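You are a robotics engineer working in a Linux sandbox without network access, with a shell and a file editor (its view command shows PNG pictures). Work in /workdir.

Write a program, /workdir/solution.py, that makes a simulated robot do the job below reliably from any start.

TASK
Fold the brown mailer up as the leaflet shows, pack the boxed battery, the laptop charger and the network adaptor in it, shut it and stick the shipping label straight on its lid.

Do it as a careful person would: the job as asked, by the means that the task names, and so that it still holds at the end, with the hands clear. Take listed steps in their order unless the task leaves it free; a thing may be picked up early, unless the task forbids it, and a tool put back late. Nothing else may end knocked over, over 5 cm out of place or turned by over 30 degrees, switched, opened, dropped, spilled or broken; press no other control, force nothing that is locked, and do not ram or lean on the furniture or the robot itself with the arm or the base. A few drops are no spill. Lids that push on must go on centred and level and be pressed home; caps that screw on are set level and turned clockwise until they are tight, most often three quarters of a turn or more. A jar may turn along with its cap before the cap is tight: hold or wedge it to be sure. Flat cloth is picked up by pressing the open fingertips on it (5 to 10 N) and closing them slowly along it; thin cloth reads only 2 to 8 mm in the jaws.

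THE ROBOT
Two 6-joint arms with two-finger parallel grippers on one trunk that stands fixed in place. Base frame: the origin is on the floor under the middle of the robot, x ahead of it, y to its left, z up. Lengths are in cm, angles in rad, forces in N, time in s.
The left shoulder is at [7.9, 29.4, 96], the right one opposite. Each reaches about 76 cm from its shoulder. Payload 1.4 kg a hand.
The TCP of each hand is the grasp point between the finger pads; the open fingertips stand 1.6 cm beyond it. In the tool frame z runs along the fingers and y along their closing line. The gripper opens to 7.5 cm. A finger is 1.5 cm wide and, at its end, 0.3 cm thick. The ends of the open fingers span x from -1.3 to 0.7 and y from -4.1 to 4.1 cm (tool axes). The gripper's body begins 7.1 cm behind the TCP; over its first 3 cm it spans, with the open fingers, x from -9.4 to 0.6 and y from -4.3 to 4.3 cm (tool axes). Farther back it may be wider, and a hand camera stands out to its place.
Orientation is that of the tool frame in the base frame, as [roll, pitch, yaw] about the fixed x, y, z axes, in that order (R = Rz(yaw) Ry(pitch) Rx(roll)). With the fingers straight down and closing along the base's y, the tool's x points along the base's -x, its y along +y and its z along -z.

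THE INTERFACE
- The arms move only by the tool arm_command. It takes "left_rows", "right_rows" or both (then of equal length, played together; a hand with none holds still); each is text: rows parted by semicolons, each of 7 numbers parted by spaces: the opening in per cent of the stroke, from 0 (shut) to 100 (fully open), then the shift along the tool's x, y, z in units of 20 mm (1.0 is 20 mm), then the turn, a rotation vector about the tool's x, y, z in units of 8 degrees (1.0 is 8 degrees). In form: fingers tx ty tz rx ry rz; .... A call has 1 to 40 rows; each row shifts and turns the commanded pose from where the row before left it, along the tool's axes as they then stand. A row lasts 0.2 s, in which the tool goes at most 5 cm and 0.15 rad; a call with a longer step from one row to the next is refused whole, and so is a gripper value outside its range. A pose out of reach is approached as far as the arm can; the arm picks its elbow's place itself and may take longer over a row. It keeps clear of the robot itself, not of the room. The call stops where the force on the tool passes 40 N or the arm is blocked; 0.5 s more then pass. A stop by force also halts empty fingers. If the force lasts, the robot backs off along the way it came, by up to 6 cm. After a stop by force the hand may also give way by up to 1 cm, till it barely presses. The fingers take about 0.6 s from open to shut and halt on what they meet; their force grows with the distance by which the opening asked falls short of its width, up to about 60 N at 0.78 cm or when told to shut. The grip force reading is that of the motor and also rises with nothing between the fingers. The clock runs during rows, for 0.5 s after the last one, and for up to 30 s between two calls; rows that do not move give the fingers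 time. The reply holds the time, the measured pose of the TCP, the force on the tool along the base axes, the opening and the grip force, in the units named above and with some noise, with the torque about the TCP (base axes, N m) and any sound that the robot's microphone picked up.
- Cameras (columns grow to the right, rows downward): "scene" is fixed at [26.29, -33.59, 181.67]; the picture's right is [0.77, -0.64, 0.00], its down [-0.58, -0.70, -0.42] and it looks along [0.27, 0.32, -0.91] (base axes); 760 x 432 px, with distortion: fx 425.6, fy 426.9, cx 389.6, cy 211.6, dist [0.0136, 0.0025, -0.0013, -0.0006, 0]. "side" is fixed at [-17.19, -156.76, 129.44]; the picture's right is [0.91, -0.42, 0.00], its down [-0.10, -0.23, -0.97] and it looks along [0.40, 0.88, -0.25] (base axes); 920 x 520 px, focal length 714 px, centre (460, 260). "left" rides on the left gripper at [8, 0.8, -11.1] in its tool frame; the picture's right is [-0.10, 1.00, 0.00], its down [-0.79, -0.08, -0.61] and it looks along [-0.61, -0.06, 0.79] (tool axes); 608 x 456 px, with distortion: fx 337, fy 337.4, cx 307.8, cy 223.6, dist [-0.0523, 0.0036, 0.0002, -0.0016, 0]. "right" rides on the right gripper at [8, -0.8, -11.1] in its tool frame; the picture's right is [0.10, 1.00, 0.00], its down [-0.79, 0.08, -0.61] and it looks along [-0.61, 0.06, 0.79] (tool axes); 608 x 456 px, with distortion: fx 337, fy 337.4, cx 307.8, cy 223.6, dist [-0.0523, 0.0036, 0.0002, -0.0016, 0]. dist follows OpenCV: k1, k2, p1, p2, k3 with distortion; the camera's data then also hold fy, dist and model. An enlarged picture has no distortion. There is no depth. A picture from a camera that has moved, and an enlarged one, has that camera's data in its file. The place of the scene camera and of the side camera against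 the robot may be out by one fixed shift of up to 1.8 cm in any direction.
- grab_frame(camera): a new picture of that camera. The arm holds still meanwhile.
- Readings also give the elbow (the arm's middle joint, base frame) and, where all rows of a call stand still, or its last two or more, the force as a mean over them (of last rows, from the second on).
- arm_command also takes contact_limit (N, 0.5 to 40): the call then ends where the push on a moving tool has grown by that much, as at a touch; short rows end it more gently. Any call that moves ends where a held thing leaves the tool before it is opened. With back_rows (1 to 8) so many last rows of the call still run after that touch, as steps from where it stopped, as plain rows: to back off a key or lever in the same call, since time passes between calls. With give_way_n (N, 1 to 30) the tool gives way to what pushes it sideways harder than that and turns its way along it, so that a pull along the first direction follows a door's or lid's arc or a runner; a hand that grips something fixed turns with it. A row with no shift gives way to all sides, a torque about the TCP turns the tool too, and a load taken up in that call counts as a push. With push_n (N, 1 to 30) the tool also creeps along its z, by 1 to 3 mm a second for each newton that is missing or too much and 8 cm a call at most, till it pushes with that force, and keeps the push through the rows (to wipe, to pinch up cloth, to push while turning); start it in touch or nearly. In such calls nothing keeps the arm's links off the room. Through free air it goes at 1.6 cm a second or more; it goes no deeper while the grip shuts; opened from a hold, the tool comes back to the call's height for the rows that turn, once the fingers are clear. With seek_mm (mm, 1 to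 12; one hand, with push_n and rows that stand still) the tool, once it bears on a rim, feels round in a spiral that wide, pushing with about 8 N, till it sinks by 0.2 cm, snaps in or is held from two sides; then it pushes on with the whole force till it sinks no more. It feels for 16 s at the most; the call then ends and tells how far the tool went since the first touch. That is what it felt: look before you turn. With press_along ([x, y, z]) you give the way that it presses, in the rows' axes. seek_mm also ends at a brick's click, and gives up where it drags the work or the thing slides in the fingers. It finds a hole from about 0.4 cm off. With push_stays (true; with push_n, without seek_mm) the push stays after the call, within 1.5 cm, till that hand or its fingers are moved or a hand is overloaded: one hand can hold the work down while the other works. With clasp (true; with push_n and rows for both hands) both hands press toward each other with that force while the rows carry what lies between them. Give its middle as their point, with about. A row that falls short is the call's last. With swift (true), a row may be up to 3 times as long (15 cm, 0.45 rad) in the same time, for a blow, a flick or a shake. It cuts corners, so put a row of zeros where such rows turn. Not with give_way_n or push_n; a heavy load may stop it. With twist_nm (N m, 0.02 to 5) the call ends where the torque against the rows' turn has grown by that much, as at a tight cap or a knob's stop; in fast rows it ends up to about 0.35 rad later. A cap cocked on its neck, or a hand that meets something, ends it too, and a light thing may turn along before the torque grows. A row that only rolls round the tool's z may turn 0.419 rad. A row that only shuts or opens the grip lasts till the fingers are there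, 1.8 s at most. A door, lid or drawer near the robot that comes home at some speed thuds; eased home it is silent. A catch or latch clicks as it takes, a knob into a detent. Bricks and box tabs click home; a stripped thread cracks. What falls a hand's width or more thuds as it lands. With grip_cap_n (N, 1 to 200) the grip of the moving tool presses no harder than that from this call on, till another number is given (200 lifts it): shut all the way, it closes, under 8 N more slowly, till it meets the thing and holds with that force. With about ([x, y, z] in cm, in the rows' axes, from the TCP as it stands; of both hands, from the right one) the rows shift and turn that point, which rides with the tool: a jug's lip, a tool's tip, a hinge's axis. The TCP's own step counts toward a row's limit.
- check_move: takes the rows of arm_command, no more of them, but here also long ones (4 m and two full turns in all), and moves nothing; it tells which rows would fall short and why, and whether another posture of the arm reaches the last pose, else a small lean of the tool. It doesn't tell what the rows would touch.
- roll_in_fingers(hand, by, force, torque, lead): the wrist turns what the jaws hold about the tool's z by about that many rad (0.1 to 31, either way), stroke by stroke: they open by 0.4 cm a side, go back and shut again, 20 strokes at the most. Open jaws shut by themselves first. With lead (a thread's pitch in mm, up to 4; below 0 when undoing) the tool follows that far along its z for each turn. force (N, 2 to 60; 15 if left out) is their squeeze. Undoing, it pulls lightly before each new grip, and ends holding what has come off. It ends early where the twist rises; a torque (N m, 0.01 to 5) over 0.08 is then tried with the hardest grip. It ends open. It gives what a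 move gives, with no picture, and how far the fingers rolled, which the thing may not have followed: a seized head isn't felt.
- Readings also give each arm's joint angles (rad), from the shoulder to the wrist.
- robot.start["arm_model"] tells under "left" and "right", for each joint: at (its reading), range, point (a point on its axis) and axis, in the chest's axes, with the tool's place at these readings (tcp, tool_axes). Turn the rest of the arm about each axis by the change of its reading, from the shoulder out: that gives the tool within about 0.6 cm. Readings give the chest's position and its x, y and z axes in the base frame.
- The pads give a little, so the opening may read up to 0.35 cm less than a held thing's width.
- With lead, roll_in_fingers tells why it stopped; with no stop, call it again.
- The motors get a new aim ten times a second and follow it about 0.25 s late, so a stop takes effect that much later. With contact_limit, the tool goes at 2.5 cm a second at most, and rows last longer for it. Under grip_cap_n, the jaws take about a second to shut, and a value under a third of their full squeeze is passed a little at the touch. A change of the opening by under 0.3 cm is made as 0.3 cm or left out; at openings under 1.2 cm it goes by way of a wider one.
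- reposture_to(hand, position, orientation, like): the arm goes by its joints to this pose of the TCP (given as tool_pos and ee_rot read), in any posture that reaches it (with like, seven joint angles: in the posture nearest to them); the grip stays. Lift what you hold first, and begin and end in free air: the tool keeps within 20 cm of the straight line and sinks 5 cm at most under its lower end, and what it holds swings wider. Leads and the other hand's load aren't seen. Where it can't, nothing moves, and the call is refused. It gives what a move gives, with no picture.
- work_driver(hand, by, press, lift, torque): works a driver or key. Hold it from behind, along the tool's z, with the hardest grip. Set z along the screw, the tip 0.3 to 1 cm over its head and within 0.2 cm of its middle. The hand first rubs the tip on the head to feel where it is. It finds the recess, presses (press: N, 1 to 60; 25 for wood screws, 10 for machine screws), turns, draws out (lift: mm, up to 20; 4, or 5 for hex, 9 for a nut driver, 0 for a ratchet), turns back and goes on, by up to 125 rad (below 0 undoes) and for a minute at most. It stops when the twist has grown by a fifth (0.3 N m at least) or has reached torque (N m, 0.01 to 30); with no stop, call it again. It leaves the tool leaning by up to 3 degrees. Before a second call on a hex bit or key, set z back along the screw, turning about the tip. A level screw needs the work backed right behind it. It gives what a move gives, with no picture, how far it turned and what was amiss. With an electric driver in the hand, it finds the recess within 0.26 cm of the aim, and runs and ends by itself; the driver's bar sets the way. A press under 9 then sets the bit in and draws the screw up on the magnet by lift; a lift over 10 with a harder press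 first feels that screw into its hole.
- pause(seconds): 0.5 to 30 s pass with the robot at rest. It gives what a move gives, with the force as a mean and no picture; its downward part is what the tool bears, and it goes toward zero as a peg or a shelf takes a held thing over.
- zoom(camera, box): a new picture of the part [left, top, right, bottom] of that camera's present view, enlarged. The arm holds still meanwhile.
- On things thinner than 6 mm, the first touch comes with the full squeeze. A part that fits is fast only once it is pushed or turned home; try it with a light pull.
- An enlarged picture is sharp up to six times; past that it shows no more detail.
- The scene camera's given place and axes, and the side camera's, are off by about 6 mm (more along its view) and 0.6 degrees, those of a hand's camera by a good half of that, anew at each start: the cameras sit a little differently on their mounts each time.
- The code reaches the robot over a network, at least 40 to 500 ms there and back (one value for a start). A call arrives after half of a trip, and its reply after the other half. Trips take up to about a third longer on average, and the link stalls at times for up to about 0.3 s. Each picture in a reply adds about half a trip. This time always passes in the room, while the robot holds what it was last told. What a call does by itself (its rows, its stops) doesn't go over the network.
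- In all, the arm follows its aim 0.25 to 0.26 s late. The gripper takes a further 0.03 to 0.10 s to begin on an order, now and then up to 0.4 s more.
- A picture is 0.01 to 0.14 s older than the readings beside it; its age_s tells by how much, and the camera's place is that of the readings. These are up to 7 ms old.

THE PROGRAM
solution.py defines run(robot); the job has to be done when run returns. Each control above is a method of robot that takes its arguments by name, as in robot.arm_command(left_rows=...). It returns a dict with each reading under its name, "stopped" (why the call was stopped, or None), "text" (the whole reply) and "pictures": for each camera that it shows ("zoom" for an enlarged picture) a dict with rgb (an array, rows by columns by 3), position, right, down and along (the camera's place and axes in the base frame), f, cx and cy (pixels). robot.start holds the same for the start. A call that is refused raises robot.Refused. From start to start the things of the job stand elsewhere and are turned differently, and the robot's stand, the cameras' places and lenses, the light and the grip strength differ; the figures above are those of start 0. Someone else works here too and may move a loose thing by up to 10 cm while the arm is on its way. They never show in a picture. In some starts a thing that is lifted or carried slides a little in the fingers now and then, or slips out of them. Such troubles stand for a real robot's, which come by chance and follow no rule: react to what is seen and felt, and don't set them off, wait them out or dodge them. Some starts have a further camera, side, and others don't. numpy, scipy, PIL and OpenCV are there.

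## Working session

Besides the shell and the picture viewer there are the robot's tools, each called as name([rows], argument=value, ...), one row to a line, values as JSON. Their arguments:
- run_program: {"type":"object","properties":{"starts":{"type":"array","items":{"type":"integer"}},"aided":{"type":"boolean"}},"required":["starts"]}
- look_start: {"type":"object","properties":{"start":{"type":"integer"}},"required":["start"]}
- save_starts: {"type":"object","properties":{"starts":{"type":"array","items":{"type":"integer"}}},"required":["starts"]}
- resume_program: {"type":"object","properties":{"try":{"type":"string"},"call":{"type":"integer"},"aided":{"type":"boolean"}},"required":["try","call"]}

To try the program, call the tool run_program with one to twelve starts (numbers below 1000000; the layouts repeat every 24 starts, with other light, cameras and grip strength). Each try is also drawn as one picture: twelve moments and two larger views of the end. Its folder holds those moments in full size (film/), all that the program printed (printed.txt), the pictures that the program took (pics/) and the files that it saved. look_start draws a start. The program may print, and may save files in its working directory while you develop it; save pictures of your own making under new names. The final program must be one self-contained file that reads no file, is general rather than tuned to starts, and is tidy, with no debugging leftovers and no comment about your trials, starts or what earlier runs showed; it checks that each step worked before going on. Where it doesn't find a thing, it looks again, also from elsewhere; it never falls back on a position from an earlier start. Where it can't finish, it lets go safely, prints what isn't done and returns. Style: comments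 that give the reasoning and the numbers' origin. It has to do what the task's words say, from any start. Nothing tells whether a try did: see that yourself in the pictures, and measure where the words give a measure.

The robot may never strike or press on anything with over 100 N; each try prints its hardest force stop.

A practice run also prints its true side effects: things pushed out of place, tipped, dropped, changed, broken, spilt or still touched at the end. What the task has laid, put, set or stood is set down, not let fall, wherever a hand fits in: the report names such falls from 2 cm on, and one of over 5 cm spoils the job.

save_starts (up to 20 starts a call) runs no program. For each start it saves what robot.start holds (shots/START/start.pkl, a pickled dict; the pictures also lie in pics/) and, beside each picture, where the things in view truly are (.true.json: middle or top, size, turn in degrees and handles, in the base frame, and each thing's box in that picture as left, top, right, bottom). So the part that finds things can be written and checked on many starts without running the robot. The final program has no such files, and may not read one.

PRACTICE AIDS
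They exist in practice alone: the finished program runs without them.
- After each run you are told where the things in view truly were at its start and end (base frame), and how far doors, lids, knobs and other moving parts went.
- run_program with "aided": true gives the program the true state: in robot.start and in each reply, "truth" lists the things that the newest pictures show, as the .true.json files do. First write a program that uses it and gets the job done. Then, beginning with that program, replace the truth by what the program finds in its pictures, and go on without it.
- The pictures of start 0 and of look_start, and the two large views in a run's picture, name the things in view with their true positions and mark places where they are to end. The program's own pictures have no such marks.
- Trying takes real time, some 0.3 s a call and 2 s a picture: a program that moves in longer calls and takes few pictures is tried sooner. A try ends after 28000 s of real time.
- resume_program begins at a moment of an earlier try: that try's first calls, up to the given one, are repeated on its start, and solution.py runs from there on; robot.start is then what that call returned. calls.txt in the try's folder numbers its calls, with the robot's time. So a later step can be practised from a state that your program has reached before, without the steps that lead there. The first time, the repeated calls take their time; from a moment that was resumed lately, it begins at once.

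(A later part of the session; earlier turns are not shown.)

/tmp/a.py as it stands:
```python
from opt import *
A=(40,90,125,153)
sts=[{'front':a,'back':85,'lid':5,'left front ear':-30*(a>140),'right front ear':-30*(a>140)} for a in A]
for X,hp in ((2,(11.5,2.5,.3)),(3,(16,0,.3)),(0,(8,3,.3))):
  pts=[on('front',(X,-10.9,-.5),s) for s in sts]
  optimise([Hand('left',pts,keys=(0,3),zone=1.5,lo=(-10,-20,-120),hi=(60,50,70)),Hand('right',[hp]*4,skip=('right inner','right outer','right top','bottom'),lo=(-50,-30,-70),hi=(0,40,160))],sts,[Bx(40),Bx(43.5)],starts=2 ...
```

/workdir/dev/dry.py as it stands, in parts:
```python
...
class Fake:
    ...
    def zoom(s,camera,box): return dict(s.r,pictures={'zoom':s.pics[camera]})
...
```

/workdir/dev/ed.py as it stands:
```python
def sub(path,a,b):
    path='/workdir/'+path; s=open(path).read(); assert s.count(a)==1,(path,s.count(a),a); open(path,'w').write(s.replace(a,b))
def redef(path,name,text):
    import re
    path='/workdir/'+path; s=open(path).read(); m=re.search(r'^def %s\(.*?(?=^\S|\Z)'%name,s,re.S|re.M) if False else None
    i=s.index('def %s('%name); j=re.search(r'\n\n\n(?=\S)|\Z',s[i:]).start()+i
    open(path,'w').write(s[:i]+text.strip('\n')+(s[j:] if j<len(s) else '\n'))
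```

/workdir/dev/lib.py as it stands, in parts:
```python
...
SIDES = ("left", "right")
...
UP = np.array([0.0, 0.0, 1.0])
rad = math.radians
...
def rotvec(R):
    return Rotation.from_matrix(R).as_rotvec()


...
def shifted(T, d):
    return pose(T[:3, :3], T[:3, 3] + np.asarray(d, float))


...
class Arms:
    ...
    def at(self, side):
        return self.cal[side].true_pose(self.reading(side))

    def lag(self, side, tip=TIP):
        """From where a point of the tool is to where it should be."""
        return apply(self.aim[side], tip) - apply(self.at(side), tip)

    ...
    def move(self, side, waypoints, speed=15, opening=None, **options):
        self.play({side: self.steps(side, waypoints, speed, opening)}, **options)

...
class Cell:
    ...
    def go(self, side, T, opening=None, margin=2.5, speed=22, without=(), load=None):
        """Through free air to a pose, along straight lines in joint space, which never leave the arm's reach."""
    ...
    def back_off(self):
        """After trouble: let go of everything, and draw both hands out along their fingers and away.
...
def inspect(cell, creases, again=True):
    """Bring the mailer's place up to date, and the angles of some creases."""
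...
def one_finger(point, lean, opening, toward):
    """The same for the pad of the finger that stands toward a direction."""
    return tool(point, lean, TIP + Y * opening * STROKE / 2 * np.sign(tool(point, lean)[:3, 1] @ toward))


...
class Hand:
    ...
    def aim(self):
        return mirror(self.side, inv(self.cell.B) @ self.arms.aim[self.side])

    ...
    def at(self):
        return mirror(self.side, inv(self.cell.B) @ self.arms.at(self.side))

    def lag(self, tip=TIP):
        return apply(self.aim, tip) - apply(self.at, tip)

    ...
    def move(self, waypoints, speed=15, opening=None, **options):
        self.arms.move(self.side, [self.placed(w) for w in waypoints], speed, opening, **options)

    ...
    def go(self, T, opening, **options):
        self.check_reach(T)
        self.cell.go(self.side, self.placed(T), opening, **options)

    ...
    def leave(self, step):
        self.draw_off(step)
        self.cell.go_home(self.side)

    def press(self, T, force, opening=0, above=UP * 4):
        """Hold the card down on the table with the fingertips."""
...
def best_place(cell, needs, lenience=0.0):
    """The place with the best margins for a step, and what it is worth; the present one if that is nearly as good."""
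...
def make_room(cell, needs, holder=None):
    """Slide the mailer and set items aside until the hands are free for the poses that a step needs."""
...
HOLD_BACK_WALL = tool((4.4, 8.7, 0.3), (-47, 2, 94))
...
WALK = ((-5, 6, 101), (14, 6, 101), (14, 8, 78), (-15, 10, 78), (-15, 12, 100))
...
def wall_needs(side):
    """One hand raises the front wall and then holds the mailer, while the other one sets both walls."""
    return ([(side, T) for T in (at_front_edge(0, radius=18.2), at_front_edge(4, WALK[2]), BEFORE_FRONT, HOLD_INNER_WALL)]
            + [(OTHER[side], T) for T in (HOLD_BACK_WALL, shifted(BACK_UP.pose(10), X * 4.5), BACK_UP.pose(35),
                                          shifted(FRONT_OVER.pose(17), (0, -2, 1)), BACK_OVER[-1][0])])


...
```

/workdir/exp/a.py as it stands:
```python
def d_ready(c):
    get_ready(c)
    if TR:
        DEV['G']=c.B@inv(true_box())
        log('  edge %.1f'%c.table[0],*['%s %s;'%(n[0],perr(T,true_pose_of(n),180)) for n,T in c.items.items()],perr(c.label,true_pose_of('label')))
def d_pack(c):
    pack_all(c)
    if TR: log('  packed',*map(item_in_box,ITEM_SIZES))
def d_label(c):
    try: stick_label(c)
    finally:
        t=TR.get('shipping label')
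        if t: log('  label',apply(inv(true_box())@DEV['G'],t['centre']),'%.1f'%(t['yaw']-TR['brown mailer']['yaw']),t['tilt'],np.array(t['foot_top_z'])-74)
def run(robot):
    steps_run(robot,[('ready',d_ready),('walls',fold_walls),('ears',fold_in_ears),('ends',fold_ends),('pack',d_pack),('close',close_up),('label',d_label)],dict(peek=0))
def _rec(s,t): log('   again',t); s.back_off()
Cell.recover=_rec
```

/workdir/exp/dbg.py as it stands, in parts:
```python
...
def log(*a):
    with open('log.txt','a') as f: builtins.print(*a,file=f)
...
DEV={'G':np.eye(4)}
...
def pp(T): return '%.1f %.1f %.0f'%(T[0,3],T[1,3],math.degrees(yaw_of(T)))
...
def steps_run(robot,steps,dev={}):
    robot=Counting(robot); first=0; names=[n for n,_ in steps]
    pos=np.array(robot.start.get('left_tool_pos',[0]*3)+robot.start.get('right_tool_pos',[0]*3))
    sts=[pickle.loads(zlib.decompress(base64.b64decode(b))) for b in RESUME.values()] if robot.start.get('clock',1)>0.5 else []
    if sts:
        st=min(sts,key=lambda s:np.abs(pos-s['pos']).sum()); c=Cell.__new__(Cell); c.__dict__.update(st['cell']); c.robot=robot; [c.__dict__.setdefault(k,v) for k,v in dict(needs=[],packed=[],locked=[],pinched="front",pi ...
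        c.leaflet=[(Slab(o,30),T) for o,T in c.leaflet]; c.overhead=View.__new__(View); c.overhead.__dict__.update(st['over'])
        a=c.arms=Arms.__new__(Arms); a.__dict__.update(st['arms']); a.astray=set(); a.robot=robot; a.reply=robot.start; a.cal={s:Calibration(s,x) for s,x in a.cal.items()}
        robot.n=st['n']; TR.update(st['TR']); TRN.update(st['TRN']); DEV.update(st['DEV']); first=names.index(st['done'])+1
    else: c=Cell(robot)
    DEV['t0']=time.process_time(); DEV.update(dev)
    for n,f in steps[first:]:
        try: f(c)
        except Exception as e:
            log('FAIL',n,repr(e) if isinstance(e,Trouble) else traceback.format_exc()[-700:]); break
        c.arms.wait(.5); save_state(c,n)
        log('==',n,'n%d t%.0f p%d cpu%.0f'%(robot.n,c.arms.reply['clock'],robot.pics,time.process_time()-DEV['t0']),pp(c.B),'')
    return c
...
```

```bash
cd /workdir; for s in 153_start32 153_start33 154_start25 154_start56; do echo == $s; grep -E " edge [lr]|walked|slip$| up [lr]|  see" runs/$s/log.txt | head -16 | cut -c1-130; done; for f in runs/15[34]*/log.txt; do echo $(dirname $f | cut -d/ -f2) $(grep -m1 "walked" $f | cut -c1-90); done
```

```text
== 153_start32
  see 88 
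  see 100 
    edge l [ 4.1 -9.9  0.1] lag [-0.4 -0.6  0.1] F [-0.  6. -1.] w3.45
    walked l [ 2.7 -6.7  3.3] lag [ 1.1 -3.7 -1.6] F [ 0. -0.  1.] w3.40
   slip
    edge l [ 4.1 -9.9  0.2] lag [-0.4 -0.6  0.1] F [-0.  6. -2.] w3.45
    walked l [ 2.7 -6.7  3.2] lag [ 1.1 -3.8 -1.6] F [ 0. -1.  2.] w3.40
   slip
    edge l [ 4.  -9.9  0.2] lag [-0.3 -0.6  0.1] F [-0.  6. -2.] w3.45
    walked l [ 2.8 -6.6  3.2] lag [ 1.  -3.8 -1.6] F [ 0. -1.  2.] w3.40
   slip
    edge l [ 3.9 -9.8  0.1] lag [-0.2 -0.7  0.1] F [-0.  5. -1.] w3.45
    walked l [ 2.7 -6.7  3.2] lag [ 1.1 -3.8 -1.6] F [ 0. -1.  2.] w3.40
   slip
  see 139 T-1 f-0 b-1 l-0
  see 148 T-2 f1 b-2 l0
== 153_start33
  see 101 
    edge l [  4.2 -10.6  -0.1] lag [-0.6  0.2  0.4] F [-0.  7. -1.] w3.47
    walked l [ 2.4 -6.   3.7] lag [ 1.3 -4.5 -2. ] F [ 1. -1.  2.] w3.39
   slip
    edge l [  4.2 -10.5  -0.1] lag [-0.5  0.1  0.4] F [-0.  6. -1.] w3.43
    walked l [  4.2 -10.3   1.3] lag [-0.4 -0.2  0.4] F [-0.  6.  4.] w3.47
    up l [ 4.2 -5.5 11.6] lag [-0.1  0.6  0.6] F [0. 2. 2.] w3.43
  see 141 f47 b20 l2
  see 157 b84 l3 fl1 lbe-17/-12 rbe-11
  see 172 f83
  see 193 lfe85
  see 206 f83
  see 224 lbe74
  see 237 b83 l2
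  see 244 
  see 257 f83
== 154_start25
  see 88 moved 0.5 1.2 -2.6 
    edge l [  3.8 -10.1   0.2] lag [-0.1 -0.4  0.1] F [ 0.  6. -2.] w3.45
    walked l [ 2.3 -5.1  4.2] lag [ 1.4 -5.  -2.6] F [ 0. -0.  1.] w3.39
   slip
    edge l [  3.7 -10.    0.2] lag [ 0.  -0.4  0.1] F [ 0.  6. -2.] w3.45
    walked l [ 2.5 -5.1  4.2] lag [ 1.3 -5.  -2.6] F [ 0. -1.  2.] w3.39
   slip
    edge l [ 3.8 -9.9  0.2] lag [-0.1 -0.5  0.1] F [ 0.  6. -1.] w3.45
    walked l [ 2.6 -4.9  4.3] lag [ 1.1 -5.1 -2.7] F [ 0. -0.  1.] w3.39
   slip
    edge l [ 3.7 -9.9  0.1] lag [-0.  -0.6  0.1] F [ 0.  6. -1.] w3.45
    walked l [ 2.6 -5.   4.2] lag [ 1.2 -5.  -2.6] F [ 0. -0.  1.] w3.39
   slip
  see 127 T-1 f1 b-0 l-2
  see 136 T-0 f-4 b1 l-3
    edge l [  3.8 -10.2   0.1] lag [-0.1 -0.3  0.1] F [ 0.  6. -1.] w3.45
== 154_start56
  see 122 moved 0.8 1.5 1.5 
  see 132 
    edge l [  4.1 -10.4   0.1] lag [-0.4 -0.1  0.1] F [-0.  6. -2.] w3.44
    walked l [ 2.8 -6.6  3.3] lag [ 0.9 -3.9 -1.6] F [ 0. -1.  1.] w3.40
   slip
    edge l [  4.  -10.2   0.1] lag [-0.3 -0.3  0.2] F [-0.  6. -2.] w3.44
    walked l [ 4.1 -9.8  1.6] lag [-0.3 -0.5  0. ] F [-0.  6.  2.] w3.46
    up l [ 4.1 -4.9 11.9] lag [0.  0.1 0.2] F [0. 1. 2.] w3.42
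  see 172 f43 b22 l-1
  see 188 b83 l6 fl-2 lbe-17/-11 rbe-9
  see 203 f80
  see 213 
  see 227 lfe85
  see 230 
  see 243 f80
  see 261 lbe78/72
153_start26 walked l [ 4. -9.8 1.7] lag [-0.2 -0.7 -0. ] F [-0. 6. 2.] w3.47
153_start32 walked l [ 2.7 -6.7 3.3] lag [ 1.1 -3.7 -1.6] F [ 0. -0. 1.] w3.40
153_start33 walked l [ 2.4 -6. 3.7] lag [ 1.3 -4.5 -2. ] F [ 1. -1. 2.] w3.39
153_start35
153_start39 walked l [ 3.6 -10.5 1.6] lag [0.1 0. 0. ] F [0. 7. 1.] w3.48
153_start41 walked l [ 3.5 -10.2 1.8] lag [ 0.2 -0.2 -0.2] F [ 0. 7. -0.] w3.47
153_start42 walked l [ 3.8 -10.4 1.8] lag [-0. -0.1 -0.1] F [-0. 7. 0.] w3.49
153_start43
153_start44 walked l [ 3.4 -10.1 1.8] lag [ 0.4 -0.3 -0.1] F [0. 7. 1.] w3.47
153_start45 walked r [ 4.1 -9.8 1.8] lag [-0.3 -0.6 -0.2] F [-1. 6. 1.] w3.45
153_start46 walked l [ 3.8 -10.2 1.7] lag [-0.1 -0.3 -0.1] F [-0. 7. 1.] w3.46
153_start47 walked l [ 3.8 -10.2 1.7] lag [-0. -0.2 -0. ] F [-0. 7. 1.] w3.47
154_start24 walked r [ 3.9 -9.9 1.8] lag [-0.1 -0.4 -0.1] F [-0. 6. 1.] w3.46
154_start25 walked l [ 2.3 -5.1 4.2] lag [ 1.4 -5. -2.6] F [ 0. -0. 1.] w3.39
154_start27 walked l [ 4.2 -9.6 1.6] lag [-0.5 -0.4 0. ] F [-1. 6. 2.] w3.43
154_start28 walked r [ 3.8 -9.8 1.7] lag [-0.1 -0.4 -0. ] F [-0. 6. 2.] w3.46
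154_start29 walked l [ 3.7 -9.8 1.8] lag [ 0. -0.4 -0.2] F [-0. 7. 1.] w3.46
154_start30 walked l [ 3.6 -9.8 1.8] lag [ 0.1 -0.4 -0.1] F [0. 6. 1.] w3.47
154_start40 walked l [ 3.5 -9.8 1.9] lag [ 0.3 -0.3 -0.3] F [-0. 7. -0.] w3.46
154_start56 walked l [ 2.8 -6.6 3.3] lag [ 0.9 -3.9 -1.6] F [ 0. -1. 1.] w3.40
154_start59 walked l [ 3.6 -10.1 1.7] lag [ 0.1 -0.3 -0. ] F [0. 7. 2.] w3.46
154_start63 walked l [ 3.7 -10.5 1.8] lag [ 0.1 -0.3 -0.2] F [0. 7. 0.] w3.46
154_start67 walked l [ 4.3 -10.1 1.8] lag [-0.6 -0.4 -0.1] F [-1. 7. 0.] w3.46
154_start70 walked l [ 4. -9.9 1.5] lag [-0.2 -0.4 0.1] F [-0. 6. 2.] w3.45
```

```bash
cd /workdir; ls runs/155_start86/pics | head -80 | tr '\n' ' '; cat runs/155_start86/printed.txt; sed -n 1,30p src/25_body.py
```

```text
000_left.json 000_left.png 000_right.json 000_right.png 000_scene.json 000_scene.png 000_side.json 000_side.png 004_scene.json 004_scene.png 005_zoom.json 005_zoom.png 008_left.json 008_left.png 012_left.json 012_left.png 016_left.json 016_left.png 019_left.json 019_left.png 023_left.json 023_left.png 027_left.json 027_left.png 031_left.json 031_left.png 035_left.json 035_left.png 040_right.json 040_right.png 044_right.json 044_right.png 048_right.json 048_right.png 052_right.json 052_right.png 056_right.json 056_right.png 060_right.json 060_right.png 064_right.json 064_right.png 067_right.json 067_right.png 070_zoom.json 070_zoom.png 074_scene.json 074_scene.png 091_zoom.json 091_zoom.png 108_zoom.json 108_zoom.png 145_zoom.json 145_zoom.png 149_left.json 149_left.png 153_right.json 153_right.png 156_zoom.json 156_zoom.png 159_left.json 159_left.png 164_right.json 164_right.png 178_zoom.json 178_zoom.png 213_zoom.json 213_zoom.png 216_left.json 216_left.png 220_right.json 220_right.png 223_zoom.json 223_zoom.png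 226_left.json 226_left.png 230_right.json 230_right.png 244_zoom.json 244_zoom.png Done: find the things.
Setback: the front edge slips off the finger.
Still to do: raise the front wall.
Setback: the front edge slips off the finger.
Still to do: raise the front wall.
Setback: the front edge slips off the finger.
Still to do: raise the front wall.
Setback: the front edge slips off the finger.
Still to do: raise the front wall.
Stopped: could not raise the front wall. Not done: fold up the front and back walls; fold in the ears; fold and lock the end walls; pack the three items; shut the mailer; stick on the label.


# ---------------------------------------------------------------------------
# The robot's shape as balls (x, y, z, radius), for keeping clear of things
# ---------------------------------------------------------------------------
def ball_row(a, b, radius, gap=None):
    a, b = np.array(a, float), np.array(b, float)
    n = math.ceil(np.linalg.norm(b - a) / (gap or radius)) + 1
    return np.column_stack([np.linspace(a, b, n), np.full(n, radius)])


def finger_balls():
    """One finger with its pad at y = 0: a triangular plate that thickens toward the hand."""
    rows = []
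    for z in (1.45, 1.0, 0.5, 0.0, -0.6, -1.2, -2.0, -2.8, -3.6, -4.4, -5.3):
        r = np.interp(z, (-5.7, -1.2, 1.6), (2.5, 0.7, 0.3)) / 2
        back = np.interp(z, (-5.5, -3.9, 1.6), (-9.4, -5.5, -0.5))
        rows.append(ball_row((0.65 - r, r, z), (back + r, r, z), r, max(0.6, 1.5 * r)))
    return np.vstack(rows)


FINGER = finger_balls()
PALM = np.vstack([ball_row((-0.6, y, -7.6), (-8.2, y, -7.6), 1.35, 1.9) for y in (-3.1, -1.0, 1.0, 3.1)]
                 + [ball_row((-4.4, 0, -10.5), (-4.4, 0, -14.5), 3.2, 2.0),
                    ball_row((-8.6, 0, -9.8), (-8.6, 0, -10.2), 1.5),
                    ball_row((-1.0, 0, -11.5), (7.0, 0, -11.5), 0.8, 1.2)])


def hand_balls(side, opening):
    """In the tool's frame; opening in per cent."""
```

```bash
cd /workdir; sed -i "s/locked=\[\],/locked={},tints={k:[] for k in ('scene','left','right')},/" exp/dbg.py
cat > exp/crk.py <<'E'
SHOTS=[]
def shot(hand):
    SHOTS.append(cv2.resize(hand.cell.robot.zoom(camera=hand.side,box=[248,155,368,245])['pictures']['zoom']['rgb'],(480,360)))
def lean_err(hand):
    return np.degrees(rotvec(hand.at[:3,:3]@hand.aim[:3,:3].T))
def try_crack(hand,tag,walk=WALK,push=7,ang=4,up=1,down=-3,x=0,steps=False,op=45,rep=2,sp=6,pics=False):
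    def E(a,lean,r=17.02): return one_finger((4+x,4.9-r*math.cos(rad(a)),r*math.sin(rad(a))+.05),lean,op,-Y)
    W=list(walk); before,edge=E(0,W[0],18.2),E(0,W[0])
    hand.go(shifted(before,UP*3),op,margin=1.5)
    hand.move([before,(before,-8*UP),(before,-8*UP)],4)
    hand.move([(edge,(0,2,-7)),(edge,(0,push,-6)),(edge,(0,push,down))],3)
    out=[hand.lag(),lean_err(hand)]; felt=17.1+np.clip(hand.lag()[1],-1.2,0.5); n=0
    if pics: shot(hand)
    for part in ([[w] for w in W] if steps else [W]):
        if np.linalg.norm(hand.lag())<1.8:
            hand.move([(E(ang,lean,felt),(0,push,up)) for lean in part for _ in range(rep)],sp); n+=1
            if pics: shot(hand); out+=[hand.lag(),lean_err(hand)]
    ok=np.linalg.norm(hand.lag())<1.8
    log(tag,'OK' if ok else 'SLIP %d'%n,*out)
    hand.move([(hand.aim,(0,2,0)),E(ang,W[-1],19)] if ok else [shifted(hand.aim,UP*3)],8)
    return ok
def the_hand(c): return Hand(c,max(SIDES,key=lambda side:best_place(c,wall_needs(side))[1]))
def d_room(c):
    hand=the_hand(c); make_room(c,wall_needs(hand.side)); DEV['side']=hand.side
    log('side',hand.side,pp(c.B)); c.back_off(); holder=hand.other
    holder.press(HOLD_BACK_WALL,20); holder.move([(HOLD_BACK_WALL,(0,-4,-21))])
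def d_crack(c):
    hand=Hand(c,DEV['side'])
    try_crack(hand,'fine',[(-5,6,101),(0,6,101),(5,6,101),(10,6,101),(14,6,101),(14,8,90),(14,8,78)],steps=True,pics=True)
    while len(SHOTS)%3: SHOTS.append(SHOTS[0]*0)
    cv2.imwrite('crk.png',np.vstack([np.hstack(SHOTS[i:i+3]) for i in range(0,len(SHOTS),3)])[...,::-1])
def run(robot):
    steps_run(robot,[('ready',d_ready),('room',d_room),('crack',d_crack)],dict(peek=0))
E
python3 build.py exp/dbg.py exp/trk.py exp/a.py exp/crk.py 156.86:ready
```

```text
resume 156_start86 call 59
```

resume_program(try="156_start86", call=59, aided=true)

```text
start 86: the program ran to its end; ended at 200 s after 39 calls; force stops 0; side effects: sp box is still touched; picture: runs/157_start86/film.png
truly, at the start (base frame, cm): brown mailer middle [47.6, 2.0, 74.1], turned -120.0 degrees; boxed battery middle [52.0, 40.3, 74.8], turned 109.0 degrees; brown mailer inside top [47.9, 1.8, 74.3], turned -120.0 degrees; laptop charger middle [31.2, 43.1, 75.1], turned 69.0 degrees; network adaptor middle [36.7, -32.8, 74.8], turned -91.0 degrees; shipping label middle [56.2, -30.5, 81.5], turned -108.0 degrees; brown mailer right front ear middle [34.3, -4.4, 74.1], turned to -0.0 degrees (shut 90.0, open 0.0); brown mailer right wall top middle [38.7, -13.7, 74.1], turned to 0.0 degrees (shut 90.0, open 0.0); brown mailer right outer wall middle [40.7, -10.2, 74.1], turned to -0.0 degrees (shut 90.0, open 0.0); brown mailer right inner wall middle [36.8, -17.0, 74.1], turned to 0.0 degrees (shut 90.0, open 0.0); brown mailer front wall middle [40.2, 6.2, 74.1], turned to -0.0 degrees (shut 90.0, open 0.0); brown mailer right back ear middle [48.9, -12.7, 74.1], turned to 0.0 degrees (shut 90.0, open 0.0); brown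 mailer back wall middle [55.0, -2.3, 74.1], turned to -0.0 degrees (shut 90.0, open 0.0); brown mailer left front ear middle [46.3, 16.7, 74.1], turned to -0.0 degrees (shut 90.0, open 0.0); brown mailer right lid wing middle [56.3, -16.7, 74.1], turned to 0.0 degrees (shut 90.0, open 0.0); brown mailer left outer wall middle [54.5, 14.1, 74.1], turned to -0.0 degrees (shut 90.0, open 0.0)
truly, at the end (base frame, cm): brown mailer middle [41.1, -1.8, 74.2], turned -80.0 degrees; boxed battery middle [52.0, 40.3, 74.8], turned 109.0 degrees; brown mailer inside top [41.5, -1.8, 74.3], turned -80.0 degrees; laptop charger middle [31.2, 43.1, 75.1], turned 69.0 degrees; network adaptor middle [36.7, -32.8, 74.8], turned -91.0 degrees; shipping label middle [56.2, -30.5, 81.5], turned -108.0 degrees; brown mailer back wall middle [49.5, -0.3, 74.1], turned to 0.0 degrees (shut 90.0, open 0.0); brown mailer front wall middle [32.7, -3.3, 74.2], turned to 0.4 degrees (shut 90.0, open 0.0); brown mailer left back ear middle [47.2, 11.6, 74.2], turned to 0.0 degrees (shut 90.0, open 0.0); brown mailer left outer wall middle [38.6, 12.0, 74.2], turned to 0.2 degrees (shut 90.0, open 0.0); brown mailer right front ear middle [35.0, -15.3, 74.2], turned to 0.0 degrees (shut 90.0, open 0.0); brown mailer lid middle [57.8, 1.2, 74.2], turned to 0.2 degrees (shut 90.0, open 0.0); brown mailer left wall top middle [37.9, 15.9, 74.2], turned to 0.1 degrees (shut 90.0, open 0.0); brown mailer left lid wing middle [55.5, 12.9, 74.2], turned to 0.0 degrees (shut 90.0, open 0.0); brown mailer left front ear middle [30.7, 8.6, 74.2], turned to 0.2 degrees (shut 90.0, open 0.0); brown mailer right outer wall middle [43.6, -15.6, 74.2], turned to 0.2 degrees (shut 90.0, open 0.0)
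truly, parts that move: brown mailer right front ear turns from 90 (shut) to 0 (open) degrees: -0 at the start, -0 to 0.1 on the way, 0 at the end; brown mailer right wall top turns from 90 (shut) to 0 (open) degrees: 0 at the start, 0 to 0.1 on the way, 0.1 at the end; brown mailer right outer wall turns from 90 (shut) to 0 (open) degrees: -0 at the start, -0 to 0.6 on the way, 0.2 at the end; brown mailer right inner wall turns from 90 (shut) to 0 (open) degrees: 0 at the start, 0 to 0 on the way, 0 at the end; brown mailer front wall turns from 90 (shut) to 0 (open) degrees: -0 at the start, -0 to 5 on the way, 0.4 at the end; brown mailer right back ear turns from 90 (shut) to 0 (open) degrees: 0 at the start, 0 to 0.3 on the way, 0.1 at the end; brown mailer back wall turns from 90 (shut) to 0 (open) degrees: -0 at the start, -0 to 3.4 on the way, 0 at the end; brown mailer left front ear turns from 90 (shut) to 0 (open) degrees: -0 at the start, -0 to 0.3 on the way, 0.2 at the end
```

```bash
cd /workdir; tail -n 3 runs/157_start86/log.txt | cut -c1-700; ls runs/157_start86
```

```text
== room n86 t184 p2 cpu6 40.5 -2.1 -80 
fine SLIP 3 [ 0.2 -0.3  0.1] [ 0.7  0.4 -0.4] [ 0.1 -0.3  0.2] [ 0.8  0.3 -0.3] [ 0.1 -0.3 -0.4] [ 0.9  0.8 -0.2] [ 1.4 -4.  -1.7] [8.8 2.1 0.1]
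== crack n98 t200 p6 cpu6 40.5 -2.1 -80 
calls.txt
crk.png
film
film.png
ins_0071.pkl
ins_0082.pkl
log.txt
pics
printed.txt
solution.py
state_crack.pkl
state_room.pkl
```

View /workdir/runs/157_start86/crk.png

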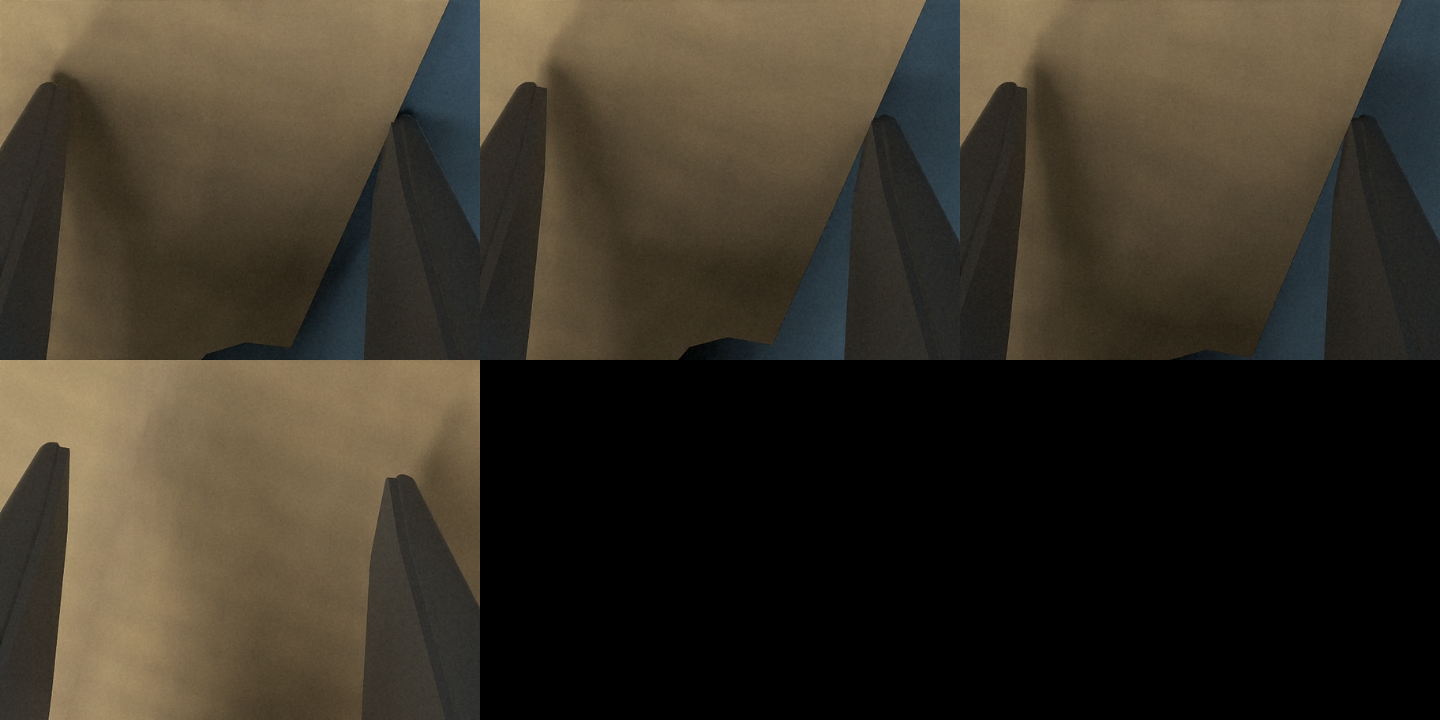

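```bash
cd /workdir; ls exp old | tr '\n' ' '; echo; for i in 003 004 005 006 007 008 009 010 011 012 013 014 015 016 017 018 019 020; do for d in runs/${i}_*; do echo "$d $(wc -l < $d/solution.py) $(grep -c . $d/printed.txt)"; done; done | head -30; grep -l -i "walk" runs/0[0-9][0-9]_*/solution.py | head -5
```

```text
exp: a.py c.py crk.py dbg.py k.py l.py l2.py l3.py r.py sv.py trk.py  old: exp lib.py solution_run155.py src src_ctx20a src_ctx21a src_ctx21b src_ctx22a 
runs/003_start4 10 4
runs/004_start4 20 72
runs/005_start2 6 0
runs/006_start4 204 32
runs/007_start4 333 4
runs/008_start4 347 27
runs/009_start4 352 0
runs/010_start4 357 0
runs/011_start4 348 0
runs/012_start4 387 0
runs/013_start4 389 0
runs/014_start4 389 0
runs/015_start4 394 0
runs/016_start4 391 0
runs/017_start4 456 0
runs/018_start4 467 0
runs/019_start4 500 0
runs/020_start4 488 0
```

```bash
cd /workdir; cat > /tmp/e.py <<'E'
from ed import *
p='/workdir/exp/crk.py'
sub(p,"for part in ([[w] for w in W] if steps else [W]):","A=list(zip(np.broadcast_to(ang,len(W)),W))\n    for part in ([[w] for w in A] if steps else [A]):")
sub(p,"[(E(ang,lean,felt),(0,push,up)) for lean in part","[(E(a,lean,felt),(0,push,up)) for a,lean in part")
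sub(p,"E(ang,W[-1],19)","E(A[-1][0],W[-1],19)")
redef(p,'d_crack','''def d_crack(c):
    hand=Hand(c,DEV['side']); M=[(-a,b,180-z) for a,b,z in WALK]
    for tag,k in [('fast',dict(sp=15,rep=1)),('mirror',dict(walk=M)),('low',dict(ang=(0.5,1.2,1.2,3,4))),('op100',dict(op=100)),('p4',dict(push=4)),('p10',dict(push=10)),
        ('tx-14',dict(walk=[(-14,6,101),(5,6,101),(5,8,78),(-15,10,78),(-15,12,100)])),('ty12',dict(walk=[(a,12,z) for a,b,z in WALK])),
        ('op100ty3',dict(op=100,walk=[(a,b-3,z) for a,b,z in WALK])),('az95',dict(walk=[(a,b,90+(z-90)*.4) for a,b,z in WALK])),('az115',dict(walk=[(a,b+2,90+(z-90)*2.2) for a,b,z in WALK])),
        ('dn7',dict(down=-7)),('x-4',dict(x=-4)),('base',{})]:
        try:
            try_crack(hand,tag,**k); hand.leave(UP*4); inspect(c,[])
        except Trouble as t: log(tag,t); break
''')
E
cd dev; PYTHONPATH=. python3 /tmp/e.py; cd ..; python3 build.py exp/dbg.py exp/trk.py exp/a.py exp/crk.py 157.86:room
```

```text
resume 157_start86 call 86Traceback (most recent call last):
  File "/tmp/e.py", line 3, in <module>
    sub(p,"for part in ([[w] for w in W] if steps else [W]):","A=list(zip(np.broadcast_to(ang,len(W)),W))\n    for part in ([[w] for w in A] if steps else [A]):")
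    ~~~^^^^^^^^^^^^^^^^^^^^^^^^^^^^^^^^^^^^^^^^^^^^^^^^^^^^^^^^^^^^^^^^^^^^^^^^^^^^^^^^^^^^^^^^^^^^^^^^^^^^^^^^^^^^^^^^^^^^^^^^^^^^^^^^^^^^^^^^^^^^^^^^^^^^^^^^^^^
  File "/workdir/dev/ed.py", line 2, in sub
    path='/workdir/'+path; s=open(path).read(); assert s.count(a)==1,(path,s.count(a),a); open(path,'w').write(s.replace(a,b))
                             ~~~~^^^^^^
FileNotFoundError: [Errno 2] No such file or directory: '/workdir//workdir/exp/crk.py'
```

resume_program(try="157_start86", call=86, aided=true)

```text
start 86: the program ran to its end; ended at 197 s after 8 calls; force stops 0; side effects: sp box is still touched; picture: runs/158_start86/film.png
truly, at the start (base frame, cm): brown mailer middle [47.6, 2.0, 74.1], turned -120.0 degrees; boxed battery middle [52.0, 40.3, 74.8], turned 109.0 degrees; brown mailer inside top [47.9, 1.8, 74.3], turned -120.0 degrees; laptop charger middle [31.2, 43.1, 75.1], turned 69.0 degrees; network adaptor middle [36.7, -32.8, 74.8], turned -91.0 degrees; shipping label middle [56.2, -30.5, 81.5], turned -108.0 degrees; brown mailer right front ear middle [34.3, -4.4, 74.1], turned to -0.0 degrees (shut 90.0, open 0.0); brown mailer right wall top middle [38.7, -13.7, 74.1], turned to 0.0 degrees (shut 90.0, open 0.0); brown mailer right outer wall middle [40.7, -10.2, 74.1], turned to -0.0 degrees (shut 90.0, open 0.0); brown mailer right inner wall middle [36.8, -17.0, 74.1], turned to 0.0 degrees (shut 90.0, open 0.0); brown mailer front wall middle [40.2, 6.2, 74.1], turned to -0.0 degrees (shut 90.0, open 0.0); brown mailer right back ear middle [48.9, -12.7, 74.1], turned to 0.0 degrees (shut 90.0, open 0.0); brown mailer back wall middle [55.0, -2.3, 74.1], turned to -0.0 degrees (shut 90.0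, open 0.0); brown mailer left front ear middle [46.3, 16.7, 74.1], turned to -0.0 degrees (shut 90.0, open 0.0); brown mailer right lid wing middle [56.3, -16.7, 74.1], turned to 0.0 degrees (shut 90.0, open 0.0); brown mailer left outer wall middle [54.5, 14.1, 74.1], turned to -0.0 degrees (shut 90.0, open 0.0)
truly, at the end (base frame, cm): brown mailer middle [41.0, -1.8, 74.2], turned -80.0 degrees; boxed battery middle [52.0, 40.3, 74.8], turned 109.0 degrees; brown mailer inside top [41.4, -1.7, 74.3], turned -80.0 degrees; laptop charger middle [31.2, 43.1, 75.1], turned 69.0 degrees; network adaptor middle [36.7, -32.8, 74.8], turned -91.0 degrees; shipping label middle [56.2, -30.5, 81.5], turned -108.0 degrees; brown mailer back wall middle [49.4, -0.3, 74.1], turned to 0.0 degrees (shut 90.0, open 0.0); brown mailer front wall middle [32.6, -3.2, 74.2], turned to -0.0 degrees (shut 90.0, open 0.0); brown mailer left back ear middle [47.2, 11.6, 74.2], turned to 0.0 degrees (shut 90.0, open 0.0); brown mailer right front ear middle [34.8, -15.2, 74.2], turned to 0.1 degrees (shut 90.0, open 0.0); brown mailer left outer wall middle [38.6, 12.0, 74.2], turned to 0.0 degrees (shut 90.0, open 0.0); brown mailer lid middle [57.7, 1.1, 74.2], turned to 0.0 degrees (shut 90.0, open 0.0); brown mailer left wall top middle [38.0, 15.9, 74.2], turned to 0.1 degrees (shut 90.0, open 0.0); brown mailer left lid wing middle [55.6, 12.7, 74.2], turned to 0.0 degrees (shut 90.0, open 0.0); brown mailer left front ear middle [30.7, 8.8, 74.2], turned to 0.2 degrees (shut 90.0, open 0.0); brown mailer right outer wall middle [43.4, -15.6, 74.2], turned to 0.0 degrees (shut 90.0, open 0.0)
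truly, parts that move: brown mailer right front ear turns from 90 (shut) to 0 (open) degrees: -0 at the start, -0 to 0.1 on the way, 0.1 at the end; brown mailer right wall top turns from 90 (shut) to 0 (open) degrees: 0 at the start, 0 to 0.1 on the way, 0.1 at the end; brown mailer right outer wall turns from 90 (shut) to 0 (open) degrees: -0 at the start, -0 to -0 on the way, 0 at the end; brown mailer right inner wall turns from 90 (shut) to 0 (open) degrees: 0 at the start, 0 to 0 on the way, 0 at the end; brown mailer front wall turns from 90 (shut) to 0 (open) degrees: -0 at the start, -0 to 0.7 on the way, -0 at the end; brown mailer right back ear turns from 90 (shut) to 0 (open) degrees: 0 at the start, 0 to 0.3 on the way, 0.1 at the end; brown mailer back wall turns from 90 (shut) to 0 (open) degrees: -0 at the start, -0 to 0.1 on the way, 0 at the end; brown mailer left front ear turns from 90 (shut) to 0 (open) degrees: -0 at the start, -0 to 0.3 on the way, 0.2 at the end
```

```bash
cd /workdir; grep -v "^  see [0-9]* $" runs/158_start86/log.txt | tail -n 22 | cut -c1-200
```

```text
fine SLIP 1 [ 0.1 -0.4 -0.2] [ 0.8  0.7 -0.3] [ 1.4 -4.9 -2.2] [10.3  2.6 -0.5]
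== crack n94 t197 p2 cpu0 40.5 -2.1 -80 
```

```bash
cd /workdir; sed -i "s#p='/workdir/exp/crk.py'#p='exp/crk.py'#" /tmp/e.py; cd dev; PYTHONPATH=. python3 /tmp/e.py && cd .. && python3 build.py exp/dbg.py exp/trk.py exp/a.py exp/crk.py 157.86:room
```

```text
resume 157_start86 call 86
```

resume_program(try="157_start86", call=86, aided=true)

```text
start 86: the program crashed; ended at 184 s after 0 calls; force stops 0; side effects: sp box is still touched; picture: runs/159_start86/film.png
truly, at the start (base frame, cm): brown mailer middle [47.6, 2.0, 74.1], turned -120.0 degrees; boxed battery middle [52.0, 40.3, 74.8], turned 109.0 degrees; brown mailer inside top [47.9, 1.8, 74.3], turned -120.0 degrees; laptop charger middle [31.2, 43.1, 75.1], turned 69.0 degrees; network adaptor middle [36.7, -32.8, 74.8], turned -91.0 degrees; shipping label middle [56.2, -30.5, 81.5], turned -108.0 degrees; brown mailer right front ear middle [34.3, -4.4, 74.1], turned to -0.0 degrees (shut 90.0, open 0.0); brown mailer right wall top middle [38.7, -13.7, 74.1], turned to 0.0 degrees (shut 90.0, open 0.0); brown mailer right outer wall middle [40.7, -10.2, 74.1], turned to -0.0 degrees (shut 90.0, open 0.0); brown mailer right inner wall middle [36.8, -17.0, 74.1], turned to 0.0 degrees (shut 90.0, open 0.0); brown mailer front wall middle [40.2, 6.2, 74.1], turned to -0.0 degrees (shut 90.0, open 0.0); brown mailer right back ear middle [48.9, -12.7, 74.1], turned to 0.0 degrees (shut 90.0, open 0.0); brown mailer back wall middle [55.0, -2.3, 74.1], turned to -0.0 degrees (shut 90.0, open 0.0); brown mailer left front ear middle [46.3, 16.7, 74.1], turned to -0.0 degrees (shut 90.0, open 0.0); brown mailer right lid wing middle [56.3, -16.7, 74.1], turned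 to 0.0 degrees (shut 90.0, open 0.0); brown mailer left outer wall middle [54.5, 14.1, 74.1], turned to -0.0 degrees (shut 90.0, open 0.0)
truly, at the end (base frame, cm): brown mailer middle [41.0, -1.8, 74.2], turned -80.0 degrees; boxed battery middle [52.0, 40.3, 74.8], turned 109.0 degrees; brown mailer inside top [41.4, -1.7, 74.3], turned -80.0 degrees; laptop charger middle [31.2, 43.1, 75.1], turned 69.0 degrees; network adaptor middle [36.7, -32.8, 74.8], turned -91.0 degrees; shipping label middle [56.2, -30.5, 81.5], turned -108.0 degrees; brown mailer back wall middle [49.4, -0.3, 74.1], turned to 0.0 degrees (shut 90.0, open 0.0); brown mailer left back ear middle [47.2, 11.6, 74.2], turned to 0.0 degrees (shut 90.0, open 0.0); brown mailer left outer wall middle [38.6, 12.0, 74.2], turned to 0.0 degrees (shut 90.0, open 0.0); brown mailer lid middle [57.7, 1.1, 74.2], turned to 0.0 degrees (shut 90.0, open 0.0); brown mailer left wall top middle [38.0, 15.9, 74.2], turned to 0.1 degrees (shut 90.0, open 0.0); brown mailer left lid wing middle [55.6, 12.7, 74.2], turned to 0.0 degrees (shut 90.0, open 0.0); brown mailer front wall middle [32.6, -3.2, 74.2], turned to -0.0 degrees (shut 90.0, open 0.0); brown mailer left front ear middle [30.7, 8.8, 74.2], turned to 0.2 degrees (shut 90.0, open 0.0); brown mailer left inner wall middle [37.3, 19.8, 74.2], turned to 0.0 degrees (shut 90.0, open 0.0); brown mailer right back ear middle [51.3, -12.4, 74.2], turned to 0.1 degrees (shut 90.0, open 0.0)
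truly, parts that move: brown mailer right front ear turns from 90 (shut) to 0 (open) degrees: -0 at the start, -0 to -0 on the way, -0 at the end; brown mailer right wall top turns from 90 (shut) to 0 (open) degrees: 0 at the start, 0 to 0 on the way, 0 at the end; brown mailer right outer wall turns from 90 (shut) to 0 (open) degrees: -0 at the start, -0 to -0 on the way, -0 at the end; brown mailer right inner wall turns from 90 (shut) to 0 (open) degrees: 0 at the start, 0 to 0 on the way, 0 at the end; brown mailer front wall turns from 90 (shut) to 0 (open) degrees: -0 at the start, -0 to -0 on the way, -0 at the end; brown mailer right back ear turns from 90 (shut) to 0 (open) degrees: 0 at the start, 0 to 0.1 on the way, 0.1 at the end; brown mailer back wall turns from 90 (shut) to 0 (open) degrees: -0 at the start, -0 to -0 on the way, 0 at the end; brown mailer left front ear turns from 90 (shut) to 0 (open) degrees: -0 at the start, -0 to 0.2 on the way, 0.2 at the end
Traceback (most recent call last):
  File "solution.py", line 2917, in run
    steps_run(robot,[('ready',d_ready),('walls',fold_walls),('ears',fold_in_ears),('ends',fold_ends),('pack',d_pack),('close',close_up),('label',d_label)],dict(peek=0))
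    ~~~~~~~~~^^^^^^^^^^^^^^^^^^^^^^^^^^^^^^^^^^^^^^^^^^^^^^^^^^^^^^^^^^^^^^^^^^^^^^^^^^^^^^^^^^^^^^^^^^^^^^^^^^^^^^^^^^^^^^^^^^^^^^^^^^^^^^^^^^^^^^^^^^^^^^^^^^^^^^^^^^^
  File "solution.py", line 2846, in steps_run
    robot.n=st['n']; TR.update(st['TR']); TRN.update(st['TRN']); DEV.update(st['DEV']); first=names.index(st['done'])+1
                                                                                              ~~~~~~~~~~~^^^^^^^^^^^^
ValueError: 'room' is not in list
```

```bash
cd /workdir; grep -v "^  see [0-9]* $" runs/159_start86/log.txt | tail -n 22 | cut -c1-200
```

```text
grep: runs/159_start86/log.txt: No such file or directory
```

```bash
cd /workdir; cat >> exp/crk.py <<'E'

def run(robot):
    steps_run(robot,[('ready',d_ready),('room',d_room),('crack',d_crack)],dict(peek=0))
E
tail -n 14 exp/crk.py | cut -c1-120; python3 build.py exp/dbg.py exp/trk.py exp/a.py exp/crk.py 157.86:room
```

```text
    log('side',hand.side,pp(c.B)); c.back_off(); holder=hand.other
    holder.press(HOLD_BACK_WALL,20); holder.move([(HOLD_BACK_WALL,(0,-4,-21))])
def d_crack(c):
    hand=Hand(c,DEV['side']); M=[(-a,b,180-z) for a,b,z in WALK]
    for tag,k in [('fast',dict(sp=15,rep=1)),('mirror',dict(walk=M)),('low',dict(ang=(0.5,1.2,1.2,3,4))),('op100',dict(o
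        ('tx-14',dict(walk=[(-14,6,101),(5,6,101),(5,8,78),(-15,10,78),(-15,12,100)])),('ty12',dict(walk=[(a,12,z) for a
        ('op100ty3',dict(op=100,walk=[(a,b-3,z) for a,b,z in WALK])),('az95',dict(walk=[(a,b,90+(z-90)*.4) for a,b,z in 
        ('dn7',dict(down=-7)),('x-4',dict(x=-4)),('base',{})]:
        try:
            try_crack(hand,tag,**k); hand.leave(UP*4); inspect(c,[])
        except Trouble as t: log(tag,t); break

def run(robot):
    steps_run(robot,[('ready',d_ready),('room',d_room),('crack',d_crack)],dict(peek=0))
resume 157_start86 call 86
```

resume_program(try="157_start86", call=86, aided=true)

```text
start 86: the program ran to its end; ended at 521 s after 112 calls; force stops 0; side effects: sp box is still touched; picture: runs/160_start86/film.png
truly, at the start (base frame, cm): brown mailer middle [47.6, 2.0, 74.1], turned -120.0 degrees; boxed battery middle [52.0, 40.3, 74.8], turned 109.0 degrees; brown mailer inside top [47.9, 1.8, 74.3], turned -120.0 degrees; laptop charger middle [31.2, 43.1, 75.1], turned 69.0 degrees; network adaptor middle [36.7, -32.8, 74.8], turned -91.0 degrees; shipping label middle [56.2, -30.5, 81.5], turned -108.0 degrees; brown mailer right front ear middle [34.3, -4.4, 74.1], turned to -0.0 degrees (shut 90.0, open 0.0); brown mailer right wall top middle [38.7, -13.7, 74.1], turned to 0.0 degrees (shut 90.0, open 0.0); brown mailer right outer wall middle [40.7, -10.2, 74.1], turned to -0.0 degrees (shut 90.0, open 0.0); brown mailer right inner wall middle [36.8, -17.0, 74.1], turned to 0.0 degrees (shut 90.0, open 0.0); brown mailer front wall middle [40.2, 6.2, 74.1], turned to -0.0 degrees (shut 90.0, open 0.0); brown mailer right back ear middle [48.9, -12.7, 74.1], turned to 0.0 degrees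 (shut 90.0, open 0.0); brown mailer back wall middle [55.0, -2.3, 74.1], turned to -0.0 degrees (shut 90.0, open 0.0); brown mailer left front ear middle [46.3, 16.7, 74.1], turned to -0.0 degrees (shut 90.0, open 0.0); brown mailer right lid wing middle [56.3, -16.7, 74.1], turned to 0.0 degrees (shut 90.0, open 0.0); brown mailer left outer wall middle [54.5, 14.1, 74.1], turned to -0.0 degrees (shut 90.0, open 0.0)
truly, at the end (base frame, cm): brown mailer middle [42.2, -1.9, 74.1], turned -75.0 degrees; boxed battery middle [52.0, 40.3, 74.8], turned 109.0 degrees; brown mailer inside top [42.6, -1.8, 74.3], turned -75.0 degrees; laptop charger middle [31.2, 43.1, 75.1], turned 69.0 degrees; network adaptor middle [36.7, -32.8, 74.8], turned -91.0 degrees; shipping label middle [56.2, -30.5, 81.5], turned -108.0 degrees; brown mailer back wall middle [50.4, 0.3, 74.2], turned to 0.0 degrees (shut 90.0, open 0.0); brown mailer left outer wall middle [38.5, 11.6, 74.2], turned to 0.0 degrees (shut 90.0, open 0.0); brown mailer left back ear middle [47.1, 12.0, 74.2], turned to 0.0 degrees (shut 90.0, open 0.0); brown mailer front wall middle [33.9, -4.2, 74.2], turned to 0.1 degrees (shut 90.0, open 0.0); brown mailer left front ear middle [30.9, 7.6, 74.2], turned to 0.1 degrees (shut 90.0, open 0.0); brown mailer left wall top middle [37.5, 15.4, 74.2], turned to 0.0 degrees (shut 90.0, open 0.0); brown mailer lid middle [58.5, 2.5, 74.2], turned to -0.0 degrees (shut 90.0, open 0.0); brown mailer left lid wing middle [55.3, 13.9, 74.2], turned to 0.0 degrees (shut 90.0, open 0.0); brown mailer left inner wall middle [36.4, 19.2, 74.2], turned to 0.0 degrees (shut 90.0, open 0.0); brown mailer right back ear middle [53.5, -11.5, 74.2], turned to 0.1 degrees (shut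 90.0, open 0.0)
truly, parts that move: brown mailer right front ear turns from 90 (shut) to 0 (open) degrees: -0 at the start, -0 to 0.1 on the way, 0 at the end; brown mailer right wall top turns from 90 (shut) to 0 (open) degrees: 0 at the start, 0 to 0 on the way, 0 at the end; brown mailer right outer wall turns from 90 (shut) to 0 (open) degrees: -0 at the start, -0 to 0.2 on the way, 0.1 at the end; brown mailer right inner wall turns from 90 (shut) to 0 (open) degrees: 0 at the start, 0 to 0 on the way, 0 at the end; brown mailer front wall turns from 90 (shut) to 0 (open) degrees: -0 at the start, -0 to 1.1 on the way, 0.1 at the end; brown mailer right back ear turns from 90 (shut) to 0 (open) degrees: 0 at the start, 0 to 0.1 on the way, 0.1 at the end; brown mailer back wall turns from 90 (shut) to 0 (open) degrees: -0 at the start, -0 to 0.1 on the way, 0 at the end; brown mailer left front ear turns from 90 (shut) to 0 (open) degrees: -0 at the start, -0 to 0.2 on the way, 0.1 at the end
```

```bash
cd /workdir; grep -v "^  see [0-9]* $" runs/160_start86/log.txt | tail -n 22 | cut -c1-200
```

```text
fast SLIP 1 [ 0.  -0.4  0. ] [ 0.9  0.3 -0.3]
mirror SLIP 1 [ 0.2 -0.3  0.1] [0.8 0.9 0.3]
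low SLIP 1 [ 0.3 -0.3  0.1] [ 0.7  0.5 -0.1]
op100 SLIP 1 [ 0.1 -0.3  0. ] [ 1.   0.3 -0.2]
p4 SLIP 1 [ 0.1  0.2 -0. ] [ 0.2  0.3 -0.1]
p10 SLIP 1 [-0.1 -0.1  0.1] [ 0.2  0.1 -0.4]
tx-14 SLIP 1 [-0.2  0.1 -0. ] [-0.  -0.3 -0.3]
ty12 SLIP 0 [ 1.3 -4.5 -2. ] [ 9.6  2.6 -0.2]
op100ty3 SLIP 1 [-0.   0.1  0.1] [-0.2 -0.2 -0. ]
az95 SLIP 1 [-0.1  0.   0.1] [-0.1  0.4 -0.3]
az115 SLIP 0 [ 1.2 -4.7 -1.9] [9.8 2.3 0.1]
dn7 SLIP 1 [-0.2  0.1  0.1] [-0.1  0.3 -0.2]
   SHORT 184 right hand out of reach, approached as far as the arm can: row 9 (row 9: the arm would meet the other arm; short by 0.1 cm and 0.07 rad)
x-4 SLIP 1 [ 0.5 -0.9 -0.1] [ 1.8  1.6 -0. ]
base SLIP 1 [-0.  -0.   0.1] [ 0.   0.3 -0.2]
== crack n198 t521 p14 cpu7 42.1 -2.2 -75 
```

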